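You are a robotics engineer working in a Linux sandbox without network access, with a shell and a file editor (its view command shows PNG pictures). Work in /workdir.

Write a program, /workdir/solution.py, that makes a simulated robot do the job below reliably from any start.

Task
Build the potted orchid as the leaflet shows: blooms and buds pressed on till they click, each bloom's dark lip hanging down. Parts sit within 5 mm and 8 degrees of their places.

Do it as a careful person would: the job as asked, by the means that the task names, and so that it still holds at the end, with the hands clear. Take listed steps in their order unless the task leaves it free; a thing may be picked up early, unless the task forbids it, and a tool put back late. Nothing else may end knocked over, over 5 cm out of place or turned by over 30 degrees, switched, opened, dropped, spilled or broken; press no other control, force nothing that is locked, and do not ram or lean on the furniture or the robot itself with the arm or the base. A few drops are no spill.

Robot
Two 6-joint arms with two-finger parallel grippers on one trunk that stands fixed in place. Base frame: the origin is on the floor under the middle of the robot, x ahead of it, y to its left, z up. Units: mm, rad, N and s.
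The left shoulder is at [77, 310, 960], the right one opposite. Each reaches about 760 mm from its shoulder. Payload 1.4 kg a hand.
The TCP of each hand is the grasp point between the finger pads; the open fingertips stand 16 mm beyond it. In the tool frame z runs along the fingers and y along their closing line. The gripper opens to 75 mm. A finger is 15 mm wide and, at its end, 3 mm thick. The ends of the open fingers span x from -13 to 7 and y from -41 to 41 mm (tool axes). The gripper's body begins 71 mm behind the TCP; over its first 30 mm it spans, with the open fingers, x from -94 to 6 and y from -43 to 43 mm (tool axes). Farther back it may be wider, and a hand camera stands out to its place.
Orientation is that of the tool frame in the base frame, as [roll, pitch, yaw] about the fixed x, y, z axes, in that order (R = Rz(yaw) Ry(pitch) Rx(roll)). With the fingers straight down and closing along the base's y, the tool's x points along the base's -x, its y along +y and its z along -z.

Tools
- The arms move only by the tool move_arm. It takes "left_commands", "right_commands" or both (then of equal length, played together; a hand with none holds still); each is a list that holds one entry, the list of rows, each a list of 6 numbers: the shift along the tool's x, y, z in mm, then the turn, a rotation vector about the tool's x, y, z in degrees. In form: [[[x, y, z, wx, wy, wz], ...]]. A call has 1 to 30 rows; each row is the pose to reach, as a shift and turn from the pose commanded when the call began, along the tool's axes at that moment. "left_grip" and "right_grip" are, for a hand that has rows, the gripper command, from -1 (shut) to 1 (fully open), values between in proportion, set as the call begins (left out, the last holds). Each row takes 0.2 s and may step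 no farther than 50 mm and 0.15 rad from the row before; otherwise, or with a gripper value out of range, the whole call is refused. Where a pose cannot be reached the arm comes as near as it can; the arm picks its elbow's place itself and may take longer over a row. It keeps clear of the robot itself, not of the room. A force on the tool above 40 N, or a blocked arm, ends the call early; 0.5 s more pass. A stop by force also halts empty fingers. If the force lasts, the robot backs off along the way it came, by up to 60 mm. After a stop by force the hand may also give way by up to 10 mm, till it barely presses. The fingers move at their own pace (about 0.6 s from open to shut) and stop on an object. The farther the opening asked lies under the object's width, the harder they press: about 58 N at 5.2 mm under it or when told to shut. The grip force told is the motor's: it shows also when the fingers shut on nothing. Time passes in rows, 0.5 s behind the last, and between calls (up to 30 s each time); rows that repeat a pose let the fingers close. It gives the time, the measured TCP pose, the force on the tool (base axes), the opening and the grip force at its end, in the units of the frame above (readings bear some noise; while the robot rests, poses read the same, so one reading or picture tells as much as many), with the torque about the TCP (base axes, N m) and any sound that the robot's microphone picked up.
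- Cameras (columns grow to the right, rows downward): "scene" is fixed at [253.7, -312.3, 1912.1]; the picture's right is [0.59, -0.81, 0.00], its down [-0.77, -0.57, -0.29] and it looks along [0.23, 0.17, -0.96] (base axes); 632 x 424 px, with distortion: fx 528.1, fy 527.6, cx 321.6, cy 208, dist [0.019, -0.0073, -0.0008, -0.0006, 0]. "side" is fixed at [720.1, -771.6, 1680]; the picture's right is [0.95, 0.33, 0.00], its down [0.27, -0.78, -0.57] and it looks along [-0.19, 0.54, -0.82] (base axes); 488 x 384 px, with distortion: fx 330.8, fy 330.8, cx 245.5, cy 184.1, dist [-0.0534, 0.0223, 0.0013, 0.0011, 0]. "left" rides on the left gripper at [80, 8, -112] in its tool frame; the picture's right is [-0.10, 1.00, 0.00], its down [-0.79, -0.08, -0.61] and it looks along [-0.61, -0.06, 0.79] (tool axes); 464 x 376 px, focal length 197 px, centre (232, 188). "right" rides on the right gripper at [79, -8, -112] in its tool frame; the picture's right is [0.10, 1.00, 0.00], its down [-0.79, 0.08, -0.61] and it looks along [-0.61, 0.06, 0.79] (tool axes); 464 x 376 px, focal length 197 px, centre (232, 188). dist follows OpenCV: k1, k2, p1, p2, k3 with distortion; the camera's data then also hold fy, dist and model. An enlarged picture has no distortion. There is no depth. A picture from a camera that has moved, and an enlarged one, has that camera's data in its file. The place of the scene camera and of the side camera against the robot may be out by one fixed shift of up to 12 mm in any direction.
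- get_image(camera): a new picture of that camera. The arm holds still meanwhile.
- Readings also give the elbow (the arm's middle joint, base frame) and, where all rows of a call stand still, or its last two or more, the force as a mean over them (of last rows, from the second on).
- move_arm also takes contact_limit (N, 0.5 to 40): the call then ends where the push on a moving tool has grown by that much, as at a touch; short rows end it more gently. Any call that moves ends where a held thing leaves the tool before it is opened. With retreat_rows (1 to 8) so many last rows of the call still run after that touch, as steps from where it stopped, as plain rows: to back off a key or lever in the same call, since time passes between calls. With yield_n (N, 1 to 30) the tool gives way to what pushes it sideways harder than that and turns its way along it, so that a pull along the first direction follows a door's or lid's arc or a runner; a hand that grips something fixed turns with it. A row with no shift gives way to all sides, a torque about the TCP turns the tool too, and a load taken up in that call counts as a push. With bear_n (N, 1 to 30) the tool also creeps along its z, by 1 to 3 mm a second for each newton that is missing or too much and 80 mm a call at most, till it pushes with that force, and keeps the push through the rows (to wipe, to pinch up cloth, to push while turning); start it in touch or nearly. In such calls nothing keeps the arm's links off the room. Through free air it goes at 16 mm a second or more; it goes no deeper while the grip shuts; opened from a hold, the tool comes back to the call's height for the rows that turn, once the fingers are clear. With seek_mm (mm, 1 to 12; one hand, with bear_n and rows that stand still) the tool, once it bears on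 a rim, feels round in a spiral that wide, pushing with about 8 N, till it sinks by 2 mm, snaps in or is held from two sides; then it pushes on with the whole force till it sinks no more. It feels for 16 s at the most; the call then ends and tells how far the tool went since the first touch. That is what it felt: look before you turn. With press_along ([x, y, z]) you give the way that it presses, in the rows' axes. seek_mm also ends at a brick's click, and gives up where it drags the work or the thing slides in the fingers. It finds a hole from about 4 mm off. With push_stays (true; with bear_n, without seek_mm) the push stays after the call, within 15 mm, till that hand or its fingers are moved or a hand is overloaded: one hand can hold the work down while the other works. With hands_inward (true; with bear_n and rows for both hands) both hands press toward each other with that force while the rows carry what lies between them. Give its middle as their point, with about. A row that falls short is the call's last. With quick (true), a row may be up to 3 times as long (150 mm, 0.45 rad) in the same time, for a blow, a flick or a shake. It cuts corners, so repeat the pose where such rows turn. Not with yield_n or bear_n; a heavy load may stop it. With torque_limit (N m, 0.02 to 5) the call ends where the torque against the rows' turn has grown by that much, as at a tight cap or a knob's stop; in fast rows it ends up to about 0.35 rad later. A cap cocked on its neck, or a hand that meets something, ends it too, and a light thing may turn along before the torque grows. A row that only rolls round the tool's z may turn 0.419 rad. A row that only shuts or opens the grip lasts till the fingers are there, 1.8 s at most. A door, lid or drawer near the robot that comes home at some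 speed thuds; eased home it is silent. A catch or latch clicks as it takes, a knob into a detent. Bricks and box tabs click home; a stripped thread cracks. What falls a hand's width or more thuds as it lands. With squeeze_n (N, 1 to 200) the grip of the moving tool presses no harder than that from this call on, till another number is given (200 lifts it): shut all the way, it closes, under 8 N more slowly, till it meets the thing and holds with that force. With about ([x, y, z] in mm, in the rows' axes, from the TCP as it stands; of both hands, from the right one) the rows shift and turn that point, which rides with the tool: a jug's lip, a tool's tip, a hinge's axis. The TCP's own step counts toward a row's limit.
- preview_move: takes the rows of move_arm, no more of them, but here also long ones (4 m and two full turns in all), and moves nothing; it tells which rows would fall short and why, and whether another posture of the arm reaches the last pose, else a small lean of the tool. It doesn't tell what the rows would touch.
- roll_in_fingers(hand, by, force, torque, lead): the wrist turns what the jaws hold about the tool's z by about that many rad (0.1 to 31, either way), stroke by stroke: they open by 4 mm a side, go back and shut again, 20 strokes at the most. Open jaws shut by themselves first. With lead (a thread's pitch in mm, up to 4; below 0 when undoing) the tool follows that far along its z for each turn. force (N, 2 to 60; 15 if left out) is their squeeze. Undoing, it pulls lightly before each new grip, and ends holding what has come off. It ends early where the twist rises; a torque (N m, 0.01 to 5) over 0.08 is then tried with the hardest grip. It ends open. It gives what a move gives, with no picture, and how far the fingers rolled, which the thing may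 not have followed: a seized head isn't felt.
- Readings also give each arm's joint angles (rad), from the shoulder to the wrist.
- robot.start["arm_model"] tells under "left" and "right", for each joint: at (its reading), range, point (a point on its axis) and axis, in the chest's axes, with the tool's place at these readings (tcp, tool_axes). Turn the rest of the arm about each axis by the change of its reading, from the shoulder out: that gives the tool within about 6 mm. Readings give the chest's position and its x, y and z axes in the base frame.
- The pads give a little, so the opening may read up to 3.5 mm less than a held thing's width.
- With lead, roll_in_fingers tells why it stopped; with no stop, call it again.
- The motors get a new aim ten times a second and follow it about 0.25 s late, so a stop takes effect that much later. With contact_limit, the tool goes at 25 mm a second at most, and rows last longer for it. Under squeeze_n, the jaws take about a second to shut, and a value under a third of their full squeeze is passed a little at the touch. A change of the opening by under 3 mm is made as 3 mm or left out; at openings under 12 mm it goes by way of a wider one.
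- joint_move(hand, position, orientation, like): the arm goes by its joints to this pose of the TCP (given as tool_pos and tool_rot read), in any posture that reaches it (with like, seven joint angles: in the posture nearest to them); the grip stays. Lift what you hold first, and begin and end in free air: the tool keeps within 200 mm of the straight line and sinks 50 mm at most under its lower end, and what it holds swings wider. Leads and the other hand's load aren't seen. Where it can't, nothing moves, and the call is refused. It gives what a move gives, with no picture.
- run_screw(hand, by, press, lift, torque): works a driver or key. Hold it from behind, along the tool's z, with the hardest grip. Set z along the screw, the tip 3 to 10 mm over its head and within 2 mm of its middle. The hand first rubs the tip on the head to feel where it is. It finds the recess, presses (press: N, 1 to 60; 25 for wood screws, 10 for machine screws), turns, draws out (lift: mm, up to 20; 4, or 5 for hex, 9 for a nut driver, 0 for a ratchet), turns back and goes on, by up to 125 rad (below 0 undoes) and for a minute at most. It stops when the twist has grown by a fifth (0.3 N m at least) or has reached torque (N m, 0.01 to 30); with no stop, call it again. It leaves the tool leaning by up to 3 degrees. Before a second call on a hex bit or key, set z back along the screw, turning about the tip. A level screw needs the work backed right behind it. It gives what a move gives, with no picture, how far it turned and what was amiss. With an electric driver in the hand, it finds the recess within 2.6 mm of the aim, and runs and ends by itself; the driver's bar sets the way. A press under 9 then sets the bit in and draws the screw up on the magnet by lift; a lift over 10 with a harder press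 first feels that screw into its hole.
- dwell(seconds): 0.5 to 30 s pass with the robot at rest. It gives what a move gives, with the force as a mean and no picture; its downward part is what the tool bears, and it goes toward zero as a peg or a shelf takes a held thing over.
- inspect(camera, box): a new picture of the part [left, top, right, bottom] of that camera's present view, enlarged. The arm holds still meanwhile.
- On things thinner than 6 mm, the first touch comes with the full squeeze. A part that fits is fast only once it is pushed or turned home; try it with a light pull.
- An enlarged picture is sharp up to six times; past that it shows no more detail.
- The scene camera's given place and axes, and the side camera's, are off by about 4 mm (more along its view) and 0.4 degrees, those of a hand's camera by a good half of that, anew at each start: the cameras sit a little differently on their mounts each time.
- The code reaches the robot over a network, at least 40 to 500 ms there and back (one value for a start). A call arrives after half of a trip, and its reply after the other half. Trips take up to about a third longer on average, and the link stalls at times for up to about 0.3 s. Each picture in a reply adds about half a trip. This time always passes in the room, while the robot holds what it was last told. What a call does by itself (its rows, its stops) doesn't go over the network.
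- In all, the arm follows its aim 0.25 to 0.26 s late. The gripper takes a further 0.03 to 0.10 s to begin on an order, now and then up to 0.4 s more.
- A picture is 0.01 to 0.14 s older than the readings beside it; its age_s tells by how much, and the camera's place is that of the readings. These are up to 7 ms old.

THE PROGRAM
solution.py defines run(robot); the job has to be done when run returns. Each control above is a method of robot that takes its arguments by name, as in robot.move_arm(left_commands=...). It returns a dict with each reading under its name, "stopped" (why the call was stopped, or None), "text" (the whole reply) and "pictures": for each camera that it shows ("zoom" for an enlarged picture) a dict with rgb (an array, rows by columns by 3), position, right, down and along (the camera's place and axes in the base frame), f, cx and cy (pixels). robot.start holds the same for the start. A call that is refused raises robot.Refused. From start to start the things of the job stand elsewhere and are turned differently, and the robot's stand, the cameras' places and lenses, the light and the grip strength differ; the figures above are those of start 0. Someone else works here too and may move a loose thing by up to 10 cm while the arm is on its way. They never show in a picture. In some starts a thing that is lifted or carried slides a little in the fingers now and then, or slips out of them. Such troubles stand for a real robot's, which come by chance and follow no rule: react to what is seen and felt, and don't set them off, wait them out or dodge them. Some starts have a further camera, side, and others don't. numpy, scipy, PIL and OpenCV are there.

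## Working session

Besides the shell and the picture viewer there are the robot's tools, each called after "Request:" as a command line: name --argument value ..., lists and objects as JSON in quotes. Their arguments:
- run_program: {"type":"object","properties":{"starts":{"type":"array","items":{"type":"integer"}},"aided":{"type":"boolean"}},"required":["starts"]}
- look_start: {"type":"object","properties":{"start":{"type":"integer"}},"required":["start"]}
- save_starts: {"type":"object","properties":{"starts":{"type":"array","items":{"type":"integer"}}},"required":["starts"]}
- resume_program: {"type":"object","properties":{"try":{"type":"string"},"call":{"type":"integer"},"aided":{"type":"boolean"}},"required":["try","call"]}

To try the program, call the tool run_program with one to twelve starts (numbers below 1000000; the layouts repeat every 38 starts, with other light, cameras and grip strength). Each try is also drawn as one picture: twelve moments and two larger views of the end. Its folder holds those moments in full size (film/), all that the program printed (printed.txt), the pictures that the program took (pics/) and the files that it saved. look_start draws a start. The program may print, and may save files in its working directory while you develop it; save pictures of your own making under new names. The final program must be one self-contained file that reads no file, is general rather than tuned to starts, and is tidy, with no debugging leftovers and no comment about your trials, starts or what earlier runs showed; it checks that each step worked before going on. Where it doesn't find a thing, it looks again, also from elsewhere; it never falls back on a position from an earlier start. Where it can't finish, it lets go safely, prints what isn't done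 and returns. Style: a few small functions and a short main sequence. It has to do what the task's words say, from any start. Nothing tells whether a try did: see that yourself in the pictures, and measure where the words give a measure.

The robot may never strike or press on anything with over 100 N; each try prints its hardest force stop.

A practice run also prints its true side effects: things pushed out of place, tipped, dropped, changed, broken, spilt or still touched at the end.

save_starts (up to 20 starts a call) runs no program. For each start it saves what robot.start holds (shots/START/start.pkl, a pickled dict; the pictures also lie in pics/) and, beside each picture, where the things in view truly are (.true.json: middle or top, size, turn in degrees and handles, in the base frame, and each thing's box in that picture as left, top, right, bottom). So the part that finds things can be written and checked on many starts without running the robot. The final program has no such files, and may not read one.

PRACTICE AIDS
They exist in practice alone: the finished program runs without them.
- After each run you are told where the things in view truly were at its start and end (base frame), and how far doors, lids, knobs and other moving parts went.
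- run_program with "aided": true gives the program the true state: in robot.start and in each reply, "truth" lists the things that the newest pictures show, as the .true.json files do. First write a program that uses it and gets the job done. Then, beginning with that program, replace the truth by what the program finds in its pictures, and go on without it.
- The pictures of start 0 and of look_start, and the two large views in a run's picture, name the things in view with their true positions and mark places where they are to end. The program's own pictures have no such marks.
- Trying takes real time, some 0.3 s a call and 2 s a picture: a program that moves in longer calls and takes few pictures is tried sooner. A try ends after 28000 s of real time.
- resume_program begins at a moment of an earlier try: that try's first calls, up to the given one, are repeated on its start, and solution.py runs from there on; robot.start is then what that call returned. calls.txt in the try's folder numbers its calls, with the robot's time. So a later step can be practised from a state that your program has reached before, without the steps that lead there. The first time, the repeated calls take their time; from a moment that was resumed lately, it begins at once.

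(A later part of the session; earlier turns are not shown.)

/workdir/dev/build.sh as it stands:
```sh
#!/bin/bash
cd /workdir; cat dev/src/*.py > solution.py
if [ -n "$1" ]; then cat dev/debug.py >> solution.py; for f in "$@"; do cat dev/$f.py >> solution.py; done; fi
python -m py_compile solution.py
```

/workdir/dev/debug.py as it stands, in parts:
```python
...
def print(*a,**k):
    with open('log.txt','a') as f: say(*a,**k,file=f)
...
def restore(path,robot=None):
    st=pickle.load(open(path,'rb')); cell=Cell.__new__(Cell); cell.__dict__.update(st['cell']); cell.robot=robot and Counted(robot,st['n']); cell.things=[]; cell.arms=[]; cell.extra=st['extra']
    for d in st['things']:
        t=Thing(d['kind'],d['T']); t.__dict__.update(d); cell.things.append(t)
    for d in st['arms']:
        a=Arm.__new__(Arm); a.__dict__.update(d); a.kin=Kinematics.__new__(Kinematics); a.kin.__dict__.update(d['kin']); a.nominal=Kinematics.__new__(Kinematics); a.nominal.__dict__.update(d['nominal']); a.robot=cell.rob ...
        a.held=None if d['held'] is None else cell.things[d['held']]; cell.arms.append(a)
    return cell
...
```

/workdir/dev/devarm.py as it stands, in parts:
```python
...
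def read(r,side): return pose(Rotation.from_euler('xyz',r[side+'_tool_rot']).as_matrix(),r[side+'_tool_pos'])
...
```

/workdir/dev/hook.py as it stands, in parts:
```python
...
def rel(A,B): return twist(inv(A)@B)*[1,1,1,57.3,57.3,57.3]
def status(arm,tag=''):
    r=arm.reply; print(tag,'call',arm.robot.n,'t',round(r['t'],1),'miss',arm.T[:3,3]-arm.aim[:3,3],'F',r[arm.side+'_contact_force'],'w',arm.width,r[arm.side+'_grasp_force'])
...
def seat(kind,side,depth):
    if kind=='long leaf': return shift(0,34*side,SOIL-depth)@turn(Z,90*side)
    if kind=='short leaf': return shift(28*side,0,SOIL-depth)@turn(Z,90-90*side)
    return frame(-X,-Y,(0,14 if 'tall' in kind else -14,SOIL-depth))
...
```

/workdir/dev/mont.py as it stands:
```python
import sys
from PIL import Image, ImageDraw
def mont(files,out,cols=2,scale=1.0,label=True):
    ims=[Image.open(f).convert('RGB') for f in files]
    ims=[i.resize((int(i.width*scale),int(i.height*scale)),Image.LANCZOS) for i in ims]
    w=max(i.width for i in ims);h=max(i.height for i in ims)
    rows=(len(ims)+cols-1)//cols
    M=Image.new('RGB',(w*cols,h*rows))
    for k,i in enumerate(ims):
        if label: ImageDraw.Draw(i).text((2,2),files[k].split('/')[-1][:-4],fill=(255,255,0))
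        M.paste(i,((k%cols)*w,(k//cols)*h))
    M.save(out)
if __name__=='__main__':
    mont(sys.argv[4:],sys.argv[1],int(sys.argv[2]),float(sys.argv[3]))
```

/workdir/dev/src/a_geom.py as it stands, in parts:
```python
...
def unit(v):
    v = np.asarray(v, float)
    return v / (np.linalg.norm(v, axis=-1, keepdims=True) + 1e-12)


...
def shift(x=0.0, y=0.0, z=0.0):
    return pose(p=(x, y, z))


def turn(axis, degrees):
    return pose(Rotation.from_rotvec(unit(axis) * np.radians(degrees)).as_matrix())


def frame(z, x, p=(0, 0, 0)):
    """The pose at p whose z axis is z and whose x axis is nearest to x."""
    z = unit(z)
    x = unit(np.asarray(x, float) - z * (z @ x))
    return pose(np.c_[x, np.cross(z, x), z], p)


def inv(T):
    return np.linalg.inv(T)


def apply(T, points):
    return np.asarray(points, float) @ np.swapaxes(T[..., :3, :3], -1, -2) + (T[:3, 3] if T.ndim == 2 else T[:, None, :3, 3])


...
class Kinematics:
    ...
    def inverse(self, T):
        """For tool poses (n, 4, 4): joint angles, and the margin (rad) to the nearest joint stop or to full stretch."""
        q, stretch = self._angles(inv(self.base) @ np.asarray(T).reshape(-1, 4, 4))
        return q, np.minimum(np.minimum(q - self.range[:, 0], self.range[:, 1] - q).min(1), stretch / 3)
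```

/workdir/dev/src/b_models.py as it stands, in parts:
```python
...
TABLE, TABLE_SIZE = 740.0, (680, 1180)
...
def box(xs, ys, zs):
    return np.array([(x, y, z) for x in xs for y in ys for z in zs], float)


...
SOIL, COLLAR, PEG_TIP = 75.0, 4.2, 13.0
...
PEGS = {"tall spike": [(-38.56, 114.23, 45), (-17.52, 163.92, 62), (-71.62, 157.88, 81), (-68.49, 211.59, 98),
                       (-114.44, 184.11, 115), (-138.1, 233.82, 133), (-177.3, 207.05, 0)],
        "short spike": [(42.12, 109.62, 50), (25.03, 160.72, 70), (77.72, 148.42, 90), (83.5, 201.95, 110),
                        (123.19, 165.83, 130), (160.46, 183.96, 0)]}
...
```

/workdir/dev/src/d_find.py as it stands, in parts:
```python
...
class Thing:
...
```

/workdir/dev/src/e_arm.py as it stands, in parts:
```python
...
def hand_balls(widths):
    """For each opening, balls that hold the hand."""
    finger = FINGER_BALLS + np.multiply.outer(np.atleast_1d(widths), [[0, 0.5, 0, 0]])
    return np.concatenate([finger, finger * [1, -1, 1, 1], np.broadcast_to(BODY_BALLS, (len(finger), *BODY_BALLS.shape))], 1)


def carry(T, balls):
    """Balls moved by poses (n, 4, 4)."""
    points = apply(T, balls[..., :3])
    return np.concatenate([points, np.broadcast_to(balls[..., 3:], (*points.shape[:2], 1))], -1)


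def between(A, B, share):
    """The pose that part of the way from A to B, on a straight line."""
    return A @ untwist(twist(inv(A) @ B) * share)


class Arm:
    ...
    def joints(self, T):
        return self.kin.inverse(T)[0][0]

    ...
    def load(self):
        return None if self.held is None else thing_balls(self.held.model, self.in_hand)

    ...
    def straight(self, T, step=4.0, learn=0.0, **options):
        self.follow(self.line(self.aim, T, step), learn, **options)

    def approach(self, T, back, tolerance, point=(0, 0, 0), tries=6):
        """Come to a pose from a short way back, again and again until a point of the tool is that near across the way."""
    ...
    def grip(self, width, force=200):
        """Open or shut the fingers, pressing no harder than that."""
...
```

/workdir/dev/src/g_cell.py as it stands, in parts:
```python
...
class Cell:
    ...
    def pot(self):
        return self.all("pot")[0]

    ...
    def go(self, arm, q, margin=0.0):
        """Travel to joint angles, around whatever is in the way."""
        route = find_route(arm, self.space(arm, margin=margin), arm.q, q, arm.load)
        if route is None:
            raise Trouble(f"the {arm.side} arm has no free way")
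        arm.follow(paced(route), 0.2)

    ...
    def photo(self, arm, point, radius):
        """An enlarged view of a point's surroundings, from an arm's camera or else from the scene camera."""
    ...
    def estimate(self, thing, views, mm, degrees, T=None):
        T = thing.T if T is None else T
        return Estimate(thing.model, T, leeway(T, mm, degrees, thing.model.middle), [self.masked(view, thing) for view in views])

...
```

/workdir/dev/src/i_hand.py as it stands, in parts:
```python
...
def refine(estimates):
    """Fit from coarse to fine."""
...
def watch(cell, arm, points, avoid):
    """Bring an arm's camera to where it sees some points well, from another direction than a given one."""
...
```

View /workdir/pics/a.png

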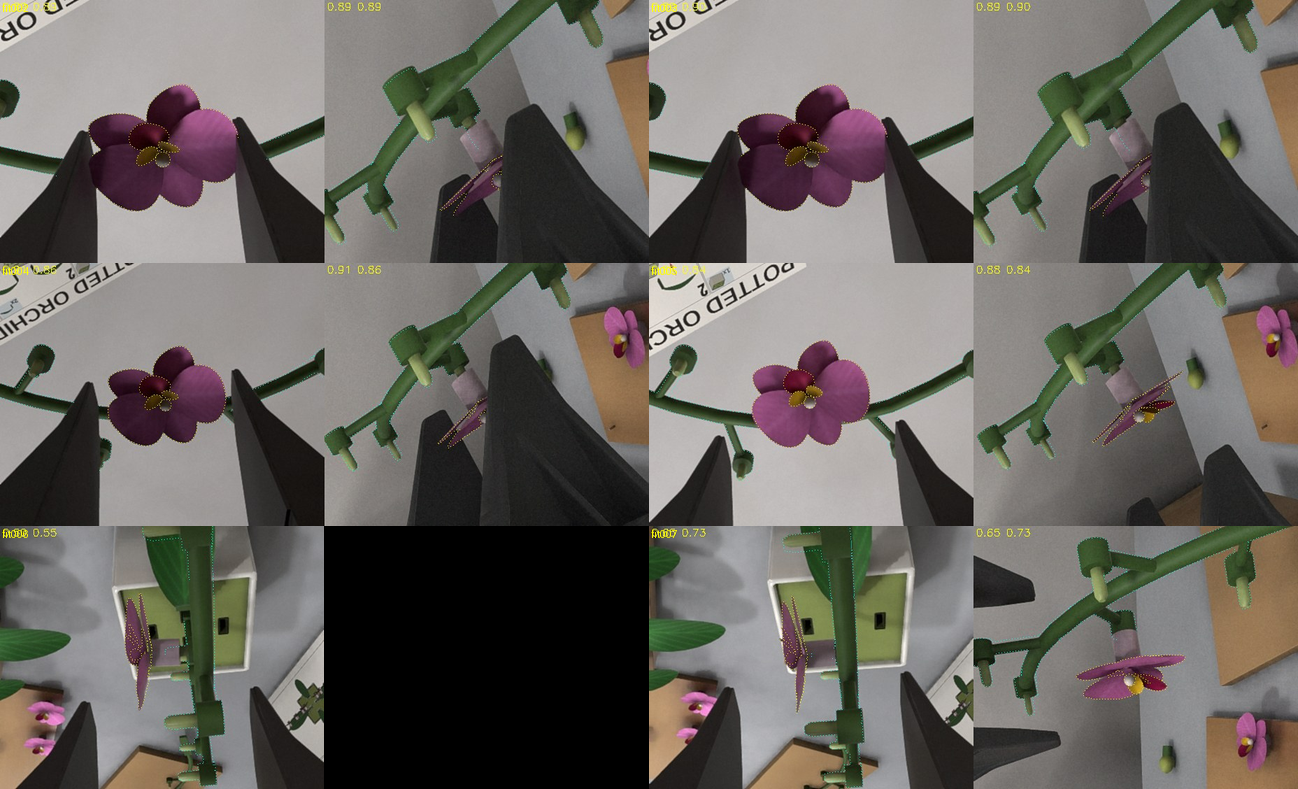

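View /workdir/pics/b.png

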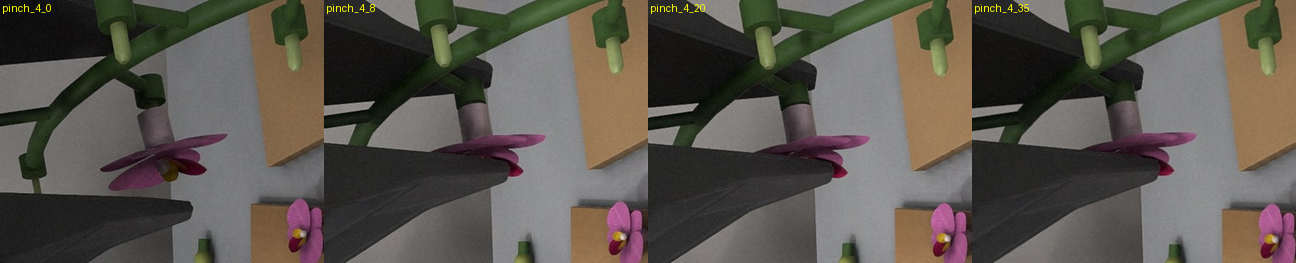

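```bash
cd /workdir
cat > dev/f3.py <<'E'
exec(open('/workdir/dev/common.py').read()); exec(open('/workdir/dev/hook.py').read())
cell=restore('/workdir/runs/016_start5/calibrated.pkl')
for a in cell.arms: a.kin=a.nominal
parts=[Thing('pot',np.eye(4))]+[Thing(k,seat(k,s,35)) for k in('long leaf','short leaf') for s in(1,-1)]
def freeposes(P,w,things,backs,least):
    tree=cKDTree(np.concatenate([t.skin for t in things])); ok=np.ones(len(P),bool)
    for b in backs:
        B=carry(P@shift(z=-b),np.r_[hand_balls(w)[0],[[-44,0,-215,45]]]); ok&=(tree.query(B[...,:3],distance_upper_bound=60)[0]-B[...,3]).min(1)>least
    return P[ok]
pin=[];ins=[]
for k in ('tall spike','short spike'):
    sp=Thing(k,seat(k,1,35)); parts.append(sp)
    for i,(x,y,r) in enumerate(PEGS[k]):
        G=sp.T@shift(x,y,COLLAR); kind='bloom' if r else 'bud'; b=Thing(kind,G@shift(z=3))
        I=np.array([G@shift(z=13.5)@turn(Z,a)@turn(Y,180+t)@shift(-1.5,0,-9) for a in range(0,360,15) for t in (0,20,-20,40,-40)])
        ins.append(freeposes(I,52 if r else 24,parts,(0,20),1)); parts.append(b)
        P=np.array([G@frame(Z,X,(0,0,9))@turn(Z,a)@turn(X,f)@shift(-1.5,0,-8) for a in range(0,360,10) for f in (90,-90)])
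        pin.append(freeposes(P,52,parts,(0,20,40),3))
print([len(p) for p in pin],[len(p) for p in ins])
def best(T,sets): return np.array([[a.kin.inverse(T@P)[1].max() for a in cell.arms] for P in sets])
for y in (0,60,110):
  print('y',y,'  yaw',list(range(-90,91,15)))
  for x in range(380,680,40):
    row=[]
    for yaw in range(-90,91,15):
        T=shift(x,y,TABLE)@turn(Z,yaw); p=best(T,pin).max(1).min(); I=best(T,ins); own=np.r_[I[:7,0],I[7:,1]].min()
        row.append('%3d/%3d'%(max(p,-.09)*100,max(own,-.09)*100))
    print(x,' '.join(row))
E
time python dev/f3.py
```

```text
[11, 20, 17, 31, 30, 42, 38, 2, 8, 19, 26, 34, 36] [80, 90, 66, 92, 52, 102, 101, 73, 84, 52, 96, 49, 83]
y 0   yaw [-90, -75, -60, -45, -30, -15, 0, 15, 30, 45, 60, 75, 90]
380  -6/ -9   6/ -9  13/ -3  18/ 43   8/ 48   8/ 26  31/ 35  18/ 45  11/ 45  14/ 31   9/ -9  -9/ -9  -9/ -9
420  -9/ -9  -9/ -9  -7/  9   3/ 44  -2/ 56  -2/ 34  29/ 47   9/ 52  -7/ 54   3/ 43   3/ -2  -9/ -9  -9/ -9
460  -9/ -9  -9/ -9  -9/ 29  -9/ 45  -9/ 45  -9/ 45  21/ 59  -6/ 61  -9/ 45  -9/ 44  -9/ 17  -9/ -9  -9/ -9
500  -9/ -9  -9/ -9  -9/ 30  -9/ 49  -9/ 48  -9/ 58   7/ 64  -9/ 62  -9/ 48  -9/ 45  -9/ 29  -9/ -9  -9/ -9
540  -9/ -9  -9/ -9  -9/ 29  -9/ 47  -9/ 48  -9/ 57  -9/ 60  -9/ 57  -9/ 48  -9/ 44  -9/ 28  -9/ -9  -9/ -9
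580  -9/ -9  -9/ -9  -9/ 31  -9/ 43  -9/ 50  -9/ 53  -9/ 57  -9/ 52  -9/ 46  -9/ 45  -9/ 31  -9/ -9  -9/ -9
620  -9/ -9  -9/ -9  -9/ 19  -9/ 34  -9/ 44  -9/ 48  -9/ 52  -9/ 46  -9/ 45  -9/ 37  -9/ 24  -9/ -9  -9/ -9
660  -9/ -9  -9/ -9  -9/ -6  -9/ 24  -9/ 36  -9/ 45  -9/ 46  -9/ 45  -9/ 37  -9/ 27  -9/  7  -9/ -9  -9/ -9
y 60   yaw [-90, -75, -60, -45, -30, -15, 0, 15, 30, 45, 60, 75, 90]
380  15/ -9  19/ -9  23/ -9  27/ 34  22/ 39  13/ 35  18/ 27  26/ 40  20/ 60  17/ 35   5/ -4  -9/ -9  -9/ -9
420  -6/ -9   3/ -9  12/ -9  17/ 34  13/ 54   7/ 46  14/ 36  15/ 45   7/ 43  -5/ 48  -9/ 11  -9/ -9  -9/ -9
460  -9/ -9  -9/ -9  -8/  6  -5/ 38   6/ 53  -5/ 56   7/ 48  -8/ 54  -9/ 45  -9/ 48  -9/ 30  -9/ -9  -9/ -9
500  -9/ -9  -9/ -9  -9/ 17  -9/ 40  -9/ 46  -9/ 60  -9/ 60  -9/ 60  -9/ 53  -9/ 47  -9/ 36  -9/ -9  -9/ -9
540  -9/ -9  -9/ -9  -9/ 20  -9/ 43  -9/ 46  -9/ 55  -9/ 58  -9/ 56  -9/ 47  -9/ 46  -9/ 38  -9/ -2  -9/ -9
580  -9/ -9  -9/ -9  -9/ 23  -9/ 39  -9/ 50  -9/ 53  -9/ 53  -9/ 51  -9/ 45  -9/ 41  -9/ 31  -9/ 14  -9/ -9
620  -9/ -9  -9/ -9  -9/ 21  -9/ 34  -9/ 46  -9/ 48  -9/ 48  -9/ 44  -9/ 42  -9/ 33  -9/ 19  -9/ -9  -9/ -9
660  -9/ -9  -9/ -9  -9/  0  -9/ 26  -9/ 38  -9/ 42  -9/ 42  -9/ 40  -9/ 34  -9/ 23  -9/ -5  -9/ -9  -9/ -9
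y 110   yaw [-90, -75, -60, -45, -30, -15, 0, 15, 30, 45, 60, 75, 90]
380  22/ -9  25/ -9  28/ -9  32/ 29  32/ 40   9/ 39   9/ 34  15/ 25   9/ 48  -9/ 34  -9/  2  -9/ -9  -9/ -9
420   8/ -9  14/ -9  19/ -9  23/ 30  27/ 49   1/ 41   3/ 43  -6/ 32  -9/ 39  -9/ 52  -9/ 20  -9/ -9  -9/ -9
460  -9/ -9  -7/ -9   0/ -9  10/ 29  16/ 50  -5/ 49  -5/ 54  -9/ 42  -9/ 47  -9/ 45  -9/ 43  -9/ -9  -9/ -9
500  -9/ -9  -9/ -9  -9/  0  -9/ 35  -6/ 49  -9/ 57  -9/ 58  -9/ 54  -9/ 50  -9/ 44  -9/ 43  -9/  4  -9/ -9
540  -9/ -9  -9/ -9  -9/ 13  -9/ 35  -9/ 45  -9/ 53  -9/ 53  -9/ 52  -9/ 46  -9/ 43  -9/ 36  -9/ 22  -9/ -9
580  -9/ -9  -9/ -9  -9/ 11  -9/ 30  -9/ 45  -9/ 48  -9/ 49  -9/ 47  -9/ 43  -9/ 37  -9/ 26  -9/  5  -9/ -9
620  -9/ -9  -9/ -9  -9/ 17  -9/ 36  -9/ 40  -9/ 43  -9/ 43  -9/ 42  -9/ 39  -9/ 29  -9/ 13  -9/ -9  -9/ -9
660  -9/ -9  -9/ -9  -9/  0  -9/ 26  -9/ 36  -9/ 36  -9/ 36  -9/ 35  -9/ 31  -9/ 17  -9/ -9  -9/ -9  -9/ -9
real	0m11.099s
user	0m10.048s
sys	0m0.215s
```

```bash
cd /workdir; python - <<'E'
s=open('dev/f3.py').read(); s=s[:s.index('for y in (0,60')]
s+='''
for y in (0,80,-80):
  print('y',y,'  tall: pinch/insL/insR   yaw',list(range(-30,106,15)))
  for x in range(460,680,50):
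    row=[]
    for yaw in range(-30,106,15):
        T=shift(x,y,TABLE)@turn(Z,yaw); p=best(T,pin[:7]).max(1); I=best(T,ins[:7]).min(0)
        row.append('%2d%s/%2d/%2d'%(max(p.min(),-.09)*100,'abcdefg'[p.argmin()],*np.maximum(I,-.09)*100))
    print(x,' '.join(row))
for y in (0,):
  print('y',y,'  short')
  for x in range(460,680,50):
    row=[]
    for yaw in range(-30,106,15):
        T=shift(x,y,TABLE)@turn(Z,-yaw); p=best(T,pin[7:]).max(1); I=best(T,ins[7:]).min(0)
        row.append('%2d%s/%2d/%2d'%(max(p.min(),-.09)*100,'abcdefg'[p.argmin()],*np.maximum(I[::-1],-.09)*100))
    print(x,' '.join(row))
for k in (0,1,2,7,8,9): print(k,sorted((int(round(np.degrees(np.arctan2(P[2,2],P[1,2])))),int(np.sign(np.cross(P[:3,2],P[:3,0])[0]))) for P in pin[k]))
'''
open('dev/f4.py','w').write(s)
E
python dev/f4.py
```

```text
[11, 20, 17, 31, 30, 42, 38, 2, 8, 19, 26, 34, 36] [80, 90, 66, 92, 52, 102, 101, 73, 84, 52, 96, 49, 83]
y 0   tall: pinch/insL/insR   yaw [-30, -15, 0, 15, 30, 45, 60, 75, 90, 105]
460 -9g/55/20 -9g/62/34 23g/62/45 32b/61/51  8b/45/51  5a/44/57 -9a/17/63 -9a/-9/62 -9a/-9/60 -9a/-9/47
510 -9g/53/ 8 -9g/60/27 12g/64/40 21c/62/47 -9b/49/47 -9a/49/55 -9a/30/63 -9a/-9/63 -9a/-9/63 -9a/-9/50
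560 -9g/50/-9 -9g/54/18 -9g/60/34 -6a/59/45 -9b/55/52 -9b/46/54 -9b/30/59 -9b/-9/59 -9b/-9/55 -9b/-9/47
610 -9g/46/-9 -9g/50/-5 -9g/52/26 -9b/52/38 -9b/51/46 -9b/41/50 -9b/29/53 -9b/-9/53 -9b/-9/50 -9b/-9/39
660 -9g/36/-9 -9g/45/-9 -9g/46/14 -9b/47/30 -9b/44/41 -9b/37/45 -9b/18/47 -9b/-9/46 -9b/-9/41 -9b/-9/27
y 80   tall: pinch/insL/insR   yaw [-30, -15, 0, 15, 30, 45, 60, 75, 90, 105]
460 12g/54/-9 -9f/52/12  2f/49/29 25a/49/42  9a/47/49 -3a/54/50 -7a/36/58 -8a/-9/62 -6a/-9/62 -2a/-9/55
510 -9g/53/-9 -9g/59/-6 -9f/62/23  9a/63/37 -9a/57/47 -9a/53/49 -9a/39/56 -9a/-3/59 -9a/-9/57 -9a/-9/50
560 -9g/49/-9 -9f/52/-9 -9g/62/14 -9a/62/31 -9a/63/42 -9a/45/47 -9a/41/52 -9b/17/52 -9b/-9/52 -9b/-9/46
610 -9g/47/-9 -9f/48/-9 -9f/57/-6 -9a/58/23 -9b/56/36 -9b/46/45 -9b/42/46 -9b/19/47 -9b/-9/45 -9b/-9/38
660 -9g/39/-9 -9g/43/-9 -9g/50/-9 -9b/52/11 -9b/51/28 -9b/46/38 -9b/33/39 -9b/18/39 -9b/-9/35 -9b/-9/27
y -80   tall: pinch/insL/insR   yaw [-30, -15, 0, 15, 30, 45, 60, 75, 90, 105]
460 -9g/55/37 -9g/62/46 36f/61/47 33b/59/51  8b/51/56 12b/35/56 14a/-9/45  6a/-9/51  0a/-9/44 -4a/-9/52
510 -9g/51/30 -9g/58/42 29f/59/48 18b/56/47 -9b/47/53 -5b/39/65 -9a/13/61 -9a/-9/63 -6a/-9/46 -9a/-9/48
560 -9g/46/21 -9g/52/35 18e/52/46 -9b/53/51 -9b/47/53 -9b/34/62 -9b/19/63 -9b/-9/63 -9b/-9/44 -9b/-9/45
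610 -9g/42/ 2 -9g/45/26  0g/47/39 -9b/46/47 -9b/41/49 -9b/27/57 -9b/ 4/58 -9b/-9/56 -9b/-9/45 -9b/-9/41
660 -9g/32/-9 -9g/38/13 -9c/39/31 -9b/38/41 -9b/33/46 -9b/22/51 -9b/-9/52 -9b/-9/50 -9b/-9/42 -9b/-9/29
y 0   short
460 -9b/61/25 -6f/61/38 21a/59/43 24a/45/48 25a/45/50 25a/45/62 24a/29/63 22a/-9/59 24a/-9/45 25a/-9/46
510 -9d/53/16 -9f/62/32  0a/64/43  8a/61/44 11a/50/47 12a/49/58 10a/30/63  6a/-9/64 10a/-9/57 12a/-9/51
560 -9b/44/-6 -9d/55/23 -9a/59/37 -9a/60/44 -9a/56/45 -9a/50/53 -9a/30/59 -9a/-9/60 -9a/-9/57 -9a/-9/50
610 -9f/45/-9 -9f/48/11 -9a/53/29 -9a/53/40 -9a/53/46 -9a/44/50 -9a/33/53 -9a/-7/53 -9a/-9/52 -9a/-9/42
660 -9f/37/-9 -9f/45/-9 -9b/46/19 -9b/48/32 -9b/48/42 -9b/40/45 -9b/36/47 -9b/-3/47 -9b/-9/46 -9b/-9/32
0 [(-80, 1), (-70, 1), (-60, 1), (-50, -1), (-50, 1), (-40, -1), (-40, 1), (-30, -1), (-30, 1), (160, 1), (170, 1)]
1 [(-100, 1), (-90, -1), (-90, 1), (-80, -1), (-80, 1), (-70, -1), (-70, 1), (-60, -1), (-60, 1), (-50, -1), (-50, 1), (-40, -1), (-40, 1), (-30, -1), (-30, 1), (-20, -1), (-20, 1), (-10, -1), (-10, 1), (0, 1)]
2 [(-180, -1), (-110, 1), (-100, 1), (-90, 1), (-80, -1), (-80, 1), (-70, -1), (-70, 1), (-60, -1), (-60, 1), (-50, -1), (-50, 1), (-40, -1), (-40, 1), (-30, -1), (-20, -1), (170, -1)]
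7 [(-80, -1), (20, -1)]
8 [(-100, 1), (-90, -1), (-90, 1), (-80, -1), (-80, 1), (-70, -1), (-70, 1), (-60, -1)]
9 [(-110, -1), (-110, 1), (-100, -1), (-100, 1), (-90, -1), (-90, 1), (-80, -1), (-80, 1), (-70, -1), (-70, 1), (-60, -1), (-50, -1), (-40, -1), (-10, 1), (0, 1), (10, 1), (20, -1), (30, -1), (40, -1)]
```

```bash
cd /workdir; python - <<'E'
import json,glob,pickle,numpy as np
print([tuple(int(v) for v in (*t['centre'][:2],(t['yaw']+180)%180-90)) for n in range(20) for t in json.load(open(glob.glob(f'shots/{n}/pics/*scene.true.json')[0]))['things'] if t['name']=='orchid pot'])
for n in (0,1,2,3,4,6,7,8,9,10):
    L,tab=pickle.load(open(f'dev/layout{n}.pkl','rb')); print(n,tab[0].round(),[(k,*T[:2,3].round().astype(int).tolist(),int(np.degrees(np.arctan2(T[1,0],T[0,0])))) for k,T in L if k in('rack','pot','board','pad','leaflet')])
E
python - <<'E'
s=open('/workdir/dev/f3.py').read(); s=s[:s.index('for y in (0,60')]
s=s.replace("P=np.array([G@frame(Z,X,(0,0,9))@turn(Z,a)@turn(X,f)@shift(-1.5,0,-8) for a in range(0,360,10) for f in (90,-90)])",
"P=np.array([G@frame(Z,X,(0,0,22))@turn(Z,a)@turn(X,90+t)@turn(Z,f)@shift(-1.5,13*(-1 if f==0 else 1),-11) for a in range(0,360,10) for f in (0,180) for t in np.unique([0,TILT/2,TILT])])").replace("cell=restore","TILT=float(sys.argv[1]);cell=restore")
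s+='''
print(P[1][:3,2]@G[:3,2],apply(inv(G)@P[1],[[1.5,13,11],[1.5,-13,11]]))
for y in (0,):
  print('tilt',TILT,'y',y,'  tall/short   yaw',list(range(-30,31,10)))
  for x in range(460,660,35):
    row=[]
    for yaw in range(-30,31,10):
        T=shift(x,y,TABLE)@turn(Z,yaw); p=best(T,pin).max(1)
        row.append('%2d%s/%2d%s '%(max(p[:7].min(),-.09)*100,'abcdefg'[p[:7].argmin()],max(p[7:].min(),-.09)*100,'abcdefg'[p[7:].argmin()]))
    print(x,' '.join(row))
'''
open('/workdir/dev/f5.py','w').write(s)
E
for t in 10 20 30; do python dev/f5.py $t; done
```

```text
[(639, -36, -66), (626, 75, 1), (480, -4, -6), (581, -97, 41), (600, 109, 47), (470, 34, 21), (588, -50, 0), (573, -51, 89), (603, -67, -8), (510, -86, 18), (512, 18, -68), (611, 41, 1), (564, 45, 25), (518, 28, 12), (604, -64, -89), (649, 75, -86), (561, -62, 12), (523, 39, -62), (551, -25, 8), (524, 59, 51)]
0 [ 344. -648.] [('leaflet', 752, -60, -1), ('pot', 633, -43, 113), ('pad', 644, 264, 0), ('board', 462, -338, 1), ('board', 482, 221, 1), ('pad', 696, -416, 7), ('rack', 430, -55, 0)]
1 [ 342. -588.] [('leaflet', 788, -40, -7), ('pot', 621, 76, 0), ('pad', 657, -323, 7), ('board', 457, -293, 0), ('pad', 746, 319, 152), ('board', 469, 277, 2), ('rack', 429, 2, 0)]
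2 [ 256. -590.] [('leaflet', 696, -62, -11), ('pot', 487, -3, 174), ('pad', 649, 362, 5), ('board', 384, 293, -1), ('board', 373, -298, 172), ('pad', 557, -321, 0), ('rack', 342, -15, 0)]
3 [ 292. -636.] [('leaflet', 736, -53, -2), ('pot', 576, -94, 41), ('pad', 593, -370, 0), ('pad', 592, 276, 0), ('board', 430, 292, 0), ('board', 419, -321, 176), ('rack', 387, -49, 176)]
4 [ 292. -538.] [('leaflet', 746, 51, 0), ('pot', 593, 111, 46), ('pad', 648, 407, -2), ('pad', 601, -254, 16), ('board', 424, -285, 3), ('rack', 374, 50, 0)]
6 [ 304. -626.] [('leaflet', 746, -75, 9), ('pot', 594, -46, 0), ('pad', 602, 279, 0), ('pad', 607, -358, 173), ('board', 416, -340, 0), ('board', 427, 245, 3), ('rack', 379, -45, 3)]
7 [ 252. -608.] [('leaflet', 669, -111, 7), ('pot', 578, -58, 89), ('pad', 537, -343, 5), ('pad', 628, 360, 175), ('board', 370, -290, 177), ('rack', 338, -5, 0)]
8 [ 290. -624.] [('leaflet', 734, -79, -7), ('pot', 595, -50, 172), ('pad', 612, 310, 0), ('pad', 599, -398, 172), ('board', 403, 260, 0), ('board', 405, -330, 0), ('rack', 394, -31, 0)]
9 [ 198. -642.] [('leaflet', 639, -45, 1), ('pot', 506, -87, 17), ('pad', 480, 298, 11), ('board', 321, -337, 0), ('board', 303, 225, 4), ('pad', 531, -362, 168), ('rack', 281, -51, 0)]
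10 [ 208. -540.] [('leaflet', 640, -33, 0), ('pot', 520, 22, 111), ('pad', 612, 391, 162), ('pad', 517, -257, 17), ('board', 339, -233, 8), ('rack', 294, 50, 0)]
[29, 62, 50, 96, 86, 120, 115, 7, 24, 45, 74, 98, 114] [80, 90, 66, 92, 52, 102, 101, 73, 84, 52, 96, 49, 83]
-0.08715574274574468 [[ 0.    0.   22.  ]
 [ 0.    2.27 -3.9 ]]
tilt 10.0 y 0   tall/short   yaw [-30, -20, -10, 0, 10, 20, 30]
460 16g/27a  16g/27a  25g/27a  42f/26a  41a/25a  34a/23f  33a/14d 
495  0g/19a   3g/19a  15g/19a  35f/18a  34a/15a  28a/ 6d  23a/ 4d 
530 -9g/ 7a  -9g/ 7a  -6g/ 5a  31a/ 1a  25a/13f  24b/-9d  10a/-9a 
565 -9g/-9a  -9g/-9a  -9g/-9a  23a/-9a  13a/-9f  14a/-9d  -9a/-9a 
600 -9g/-9a  -9g/-9a  -9g/-9a   9a/-9a   5a/-9f  -7c/-9d  -6c/-9a 
635 -9g/-9a  -9g/-9a  -9g/-9a   1a/-9b  -8c/-9f  -9c/-9d  -9c/-9a 
[24, 64, 36, 90, 62, 112, 120, 5, 27, 31, 76, 76, 117] [80, 90, 66, 92, 52, 102, 101, 73, 84, 52, 96, 49, 83]
-0.17364817766469023 [[ 0.   -0.   22.  ]
 [ 0.    4.51 -3.61]]
tilt 20.0 y 0   tall/short   yaw [-30, -20, -10, 0, 10, 20, 30]
460 30g/25a  32g/24a  33e/23a  42e/21a  47c/19a  43a/30a  33a/29a 
495 22g/16a  25e/15a  27e/13a  35e/ 9a  42c/14a  40c/24a  29a/21a 
530 12g/-5a  16e/-6a  19e/-7a  28e/-9a  36c/16a  33c/19e  28c/ 1a 
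565 -7g/-9a  -5g/-9a   6e/-9a  17e/-9a  28c/19a  25c/ 4e  18c/-9a 
600 -9g/-9a  -9g/-9a  -9e/-9a  -5e/-9a  19c/ 3e  14c/-9e  -5c/-9a 
635 -9g/-9a  -9g/-9a  -9e/-9a  -9e/-9a   3c/-9c  -7c/-9e  -9c/-9a 
[22, 67, 34, 90, 58, 107, 126, 6, 27, 30, 79, 68, 124] [80, 90, 66, 92, 52, 102, 101, 73, 84, 52, 96, 49, 83]
-0.2588190450999739 [[ 0.    0.   22.  ]
 [ 0.    6.73 -3.11]]
tilt 30.0 y 0   tall/short   yaw [-30, -20, -10, 0, 10, 20, 30]
460 26e/25a  27e/24a  31e/23a  41a/21a  36a/19a  30a/28c  37a/22a 
495 18e/19a  18e/15a  24e/13a  34a/ 9a  28a/ 4a  20a/21c  31a/19e 
530  6e/18a   3e/-6a  14e/-7a  26a/-9a  18a/-3a  20a/10c  21a/ 5e 
565 -9e/15a  -9e/-9a  -6e/-9a  15a/-9a   7a/-9c  19a/-8e  11c/-9e 
600 -9e/10a  -9e/-9a  -9e/-9a  -5e/-9a   4a/-9c  10a/-9e   2c/-9e 
635 -9e/-5a  -7e/-9a  -8e/-9a  -9e/-9a   4a/-9c  -9c/-9e  -9c/-9e 
```

```bash
cd /workdir; cat > dev/x5.py <<'E'
def run(robot):
    cell=restore('/workdir/runs/016_start5/calibrated.pkl',robot); L,R=cell.arms; arm=L; pot=cell.pot
    opts=[(turn(Z,yaw)@turn(Y,-t)@turn(Y,180)@turn(Z,r),56 if yaw%180 else 68) for yaw in range(0,360,90) for t in (35,) for r in (0,180)]
    Gs=np.array([shift(0,0,SOIL-4.5)@o@shift(-1,0,-15) for o,w in opts]); move=shift(60,-20,0)@pot.T@turn(Z,45)
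    m=np.minimum(arm.kin.inverse(pot.T@Gs)[1],arm.kin.inverse(move@Gs)[1]); print(m); k=m.argmax(); G=Gs[k]; w=opts[k][1]-2.5
    arm.grip(w); cell.go(arm,arm.joints(shift(z=25)@pot.T@G)); status(arm,'hover')
    top=apply(pot.T,SOIL*Z); watch(cell,R,top+box([-30,30],[-30,30],[3]),unit(top-(arm.T@arm.mount)[:3,3]))
    def see(tag):
        v=[cell.photo(a,apply(pot.T,SOIL*Z),65) for a in cell.arms]; v[0].doubt=v[0].doubt/5; v[1].doubt=v[1].doubt*2
        e,=refine([cell.estimate(pot,v,4,2)]); pot.T=e.T; status(arm,tag); print('   tool in pot',rel(G,inv(pot.T)@arm.T),'pot',pot.T[:3,3],pot.T[2,:3])
    see('above'); print(arm.approach(shift(z=9)@pot.T@G,10*Z,0.8,15*Z)); see('near')
    arm.straight(pot.T@G,2); see('in')
    arm.grip(0,35); see('gripped'); H=inv(arm.T)@pot.T; P0=arm.aim; T0=pot.T
    for s in (0.33,0.66,1):
        arm.straight(shift(z=3)@between(T0,move,s)@inv(H),3); pot.T=arm.T@H; see(s)
    arm.straight(shift(z=30)@arm.aim,3); pot.T=arm.T@H; see('lift'); arm.straight(shift(z=15)@arm.aim,3); pot.T=arm.T@H; see('lift'); arm.straight(shift(z=-47)@arm.aim,3); pot.T=arm.T@H; see('down')
    arm.grip(w); status(arm,'open'); arm.straight(shift(z=30)@arm.aim,3); see('out')
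E
dev/build.sh hook x5
```

```text
(no output)
```

Request:
resume_program --try "016_start5" --call 79

```text
start 5: the program ran to its end; ended at 276 s after 44 calls; force stops 0; side effects: none; picture: runs/022_start5/film.png
truly, at the start (base frame, mm): orchid pot middle [470.0, 34.0, 779.0], turned -69.0 degrees; long orchid leaf middle [325.0, -34.0, 770.0], turned 0.0 degrees; long orchid leaf middle [325.0, 102.0, 770.0], turned 0.0 degrees; short orchid leaf middle [305.0, 34.0, 770.0], turned 0.0 degrees; short orchid leaf middle [305.0, -102.0, 770.0], turned 0.0 degrees; tall flower spike middle [470.0, 299.0, 759.0], turned -25.0 degrees; short flower spike middle [516.0, -326.0, 759.0], turned -153.0 degrees; orchid bloom middle [280.0, 205.0, 757.0], turned -88.0 degrees; orchid bloom middle [354.0, 207.0, 757.0], turned -53.0 degrees; orchid bloom middle [278.0, 279.0, 757.0], turned -108.0 degrees; orchid bloom middle [352.0, 281.0, 757.0], turned -38.0 degrees; orchid bloom middle [227.0, 356.0, 749.0], turned -29.0 degrees; orchid bloom middle [350.0, 355.0, 757.0], turned -133.0 degrees; orchid bud middle [317.0, 525.0, 747.0], turned 53.0 degrees; orchid bloom middle [215.0, -231.0, 749.0], turned -155.0 degrees; orchid bloom middle [367.0, -171.0, 757.0], turned -57.0 degrees
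truly, at the end (base frame, mm): orchid pot middle [506.0, 20.0, 779.0], turned -24.0 degrees; long orchid leaf middle [325.0, -34.0, 770.0], turned 0.0 degrees; long orchid leaf middle [325.0, 102.0, 770.0], turned 0.0 degrees; short orchid leaf middle [305.0, 34.0, 770.0], turned 0.0 degrees; short orchid leaf middle [305.0, -102.0, 770.0], turned 0.0 degrees; tall flower spike middle [470.0, 299.0, 759.0], turned -25.0 degrees; short flower spike middle [516.0, -326.0, 759.0], turned -153.0 degrees; orchid bloom middle [280.0, 205.0, 757.0], turned -88.0 degrees; orchid bloom middle [354.0, 207.0, 757.0], turned -53.0 degrees; orchid bloom middle [278.0, 279.0, 757.0], turned -108.0 degrees; orchid bloom middle [352.0, 281.0, 757.0], turned -38.0 degrees; orchid bloom middle [227.0, 356.0, 749.0], turned -29.0 degrees; orchid bloom middle [350.0, 355.0, 757.0], turned -133.0 degrees; orchid bud middle [317.0, 525.0, 747.0], turned 53.0 degrees; orchid bloom middle [215.0, -231.0, 749.0], turned -155.0 degrees; orchid bloom middle [367.0, -171.0, 757.0], turned -57.0 degrees
```

```bash
cd /workdir; cat runs/022_start5/log.txt | grep -v "fit fit" | cut -c1-200; cd runs/022_start5; python ../../dev/mont.py ../../pics/a.png 2 0.75 fit002.jpg fit003.jpg fit004.jpg fit007.jpg fit009.jpg fit011.jpg
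```

```text
[-0.2  -0.26 -1.   -0.69 -0.4  -0.33  0.32 -0.96]
hover call 82 t 226.9 miss [-1.23 -2.03  2.08] F [-9.3, 4.4, 0.8] w 52.9 0.1
above call 85 t 226.9 miss [ 2.23 -4.09  4.55] F [-9.3, 4.4, 0.8] w 52.9 0.1
   tool in pot [-19.83   0.71 -21.63  -0.47  -0.23   0.38] pot [474.7   31.86 740.24] [-0.   -0.01  1.  ]
[-0.46  0.51 -2.15]
near call 93 t 245.5 miss [-0.18  0.29 -1.91] F [2.3, 1.0, 3.7] w 52.9 0.2
   tool in pot [-4.14  0.15 -5.81  0.3  -0.03 -0.08] pot [474.38  32.3  740.11] [ 0.   -0.01  1.  ]
in call 96 t 247.7 miss [ 0.93 -1.19  2.95] F [1.0, 0.3, 3.4] w 52.9 0.0
   tool in pot [-2.9   0.46 -1.75 -0.28 -0.31 -0.  ] pot [474.37  32.26 739.88] [ 0.   -0.01  1.  ]
gripped call 100 t 250.3 miss [ 0.69 -1.41  2.77] F [2.6, -0.3, 4.3] w 50.0 31.2
   tool in pot [-2.63 -0.02 -1.98 -0.39 -0.26 -0.  ] pot [474.52  31.67 739.68] [-0.   -0.01  1.  ]
0.33 call 103 t 253.9 miss [-8.87  0.3  -2.64] F [-11.0, 7.1, 0.9] w 50.0 31.1
   tool in pot [-3.25  0.12 -1.13 -0.42  1.3  -0.78] pot [484.2   26.37 740.35] [-0.01 -0.01  1.  ]
0.66 call 106 t 257.1 miss [-14.37   0.32  -3.15] F [-8.8, 6.4, 1.3] w 50.0 31.0
   tool in pot [-3.52  0.14 -0.44 -0.27  2.38 -0.97] pot [497.9   20.34 740.31] [-0.01 -0.    1.  ]
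1 call 109 t 260.4 miss [-17.26  -0.93  -3.04] F [-12.6, 8.9, 1.0] w 50.0 31.7
   tool in pot [-3.7   0.07  0.14 -0.24  3.25 -0.66] pot [514.8   12.61 740.85] [-0.01 -0.    1.  ]
lift call 112 t 264.0 miss [-23.75   5.47 -30.77] F [-9.6, 6.0, -9.4] w 50.0 31.6
   tool in pot [-5.08  0.22  0.94  0.69  6.26 -0.93] pot [507.86  21.43 742.92] [ 0.02 -0.    1.  ]
lift call 115 t 266.2 miss [-30.7   11.53 -42.75] F [-10.1, 6.3, -13.2] w 50.0 30.5
   tool in pot [-5.34  0.29  0.9   0.69  7.2  -1.07] pot [498.84  29.75 745.67] [0.03 0.03 1.  ]
down call 118 t 270.7 miss [-26.64   7.62  -0.41] F [0.4, 0.1, 10.4] w 50.0 31.5
   tool in pot [-5.2  -0.04  0.66 -0.3   6.39 -0.28] pot [504.18  22.34 740.84] [-0. -0.  1.]
open call 120 t 273.2 miss [-18.5    4.35   0.5 ] F [-1.0, 0.5, 8.0] w 54.0 0.1
out call 123 t 276.2 miss [-3.41 -2.89 -8.17] F [-1.4, 1.3, -3.9] w 54.0 0.1
   tool in pot [-32.54  -0.19  -6.43   0.02   1.27   0.08] pot [511.47  19.51 741.42] [ 0.   -0.01  1.  ]
```

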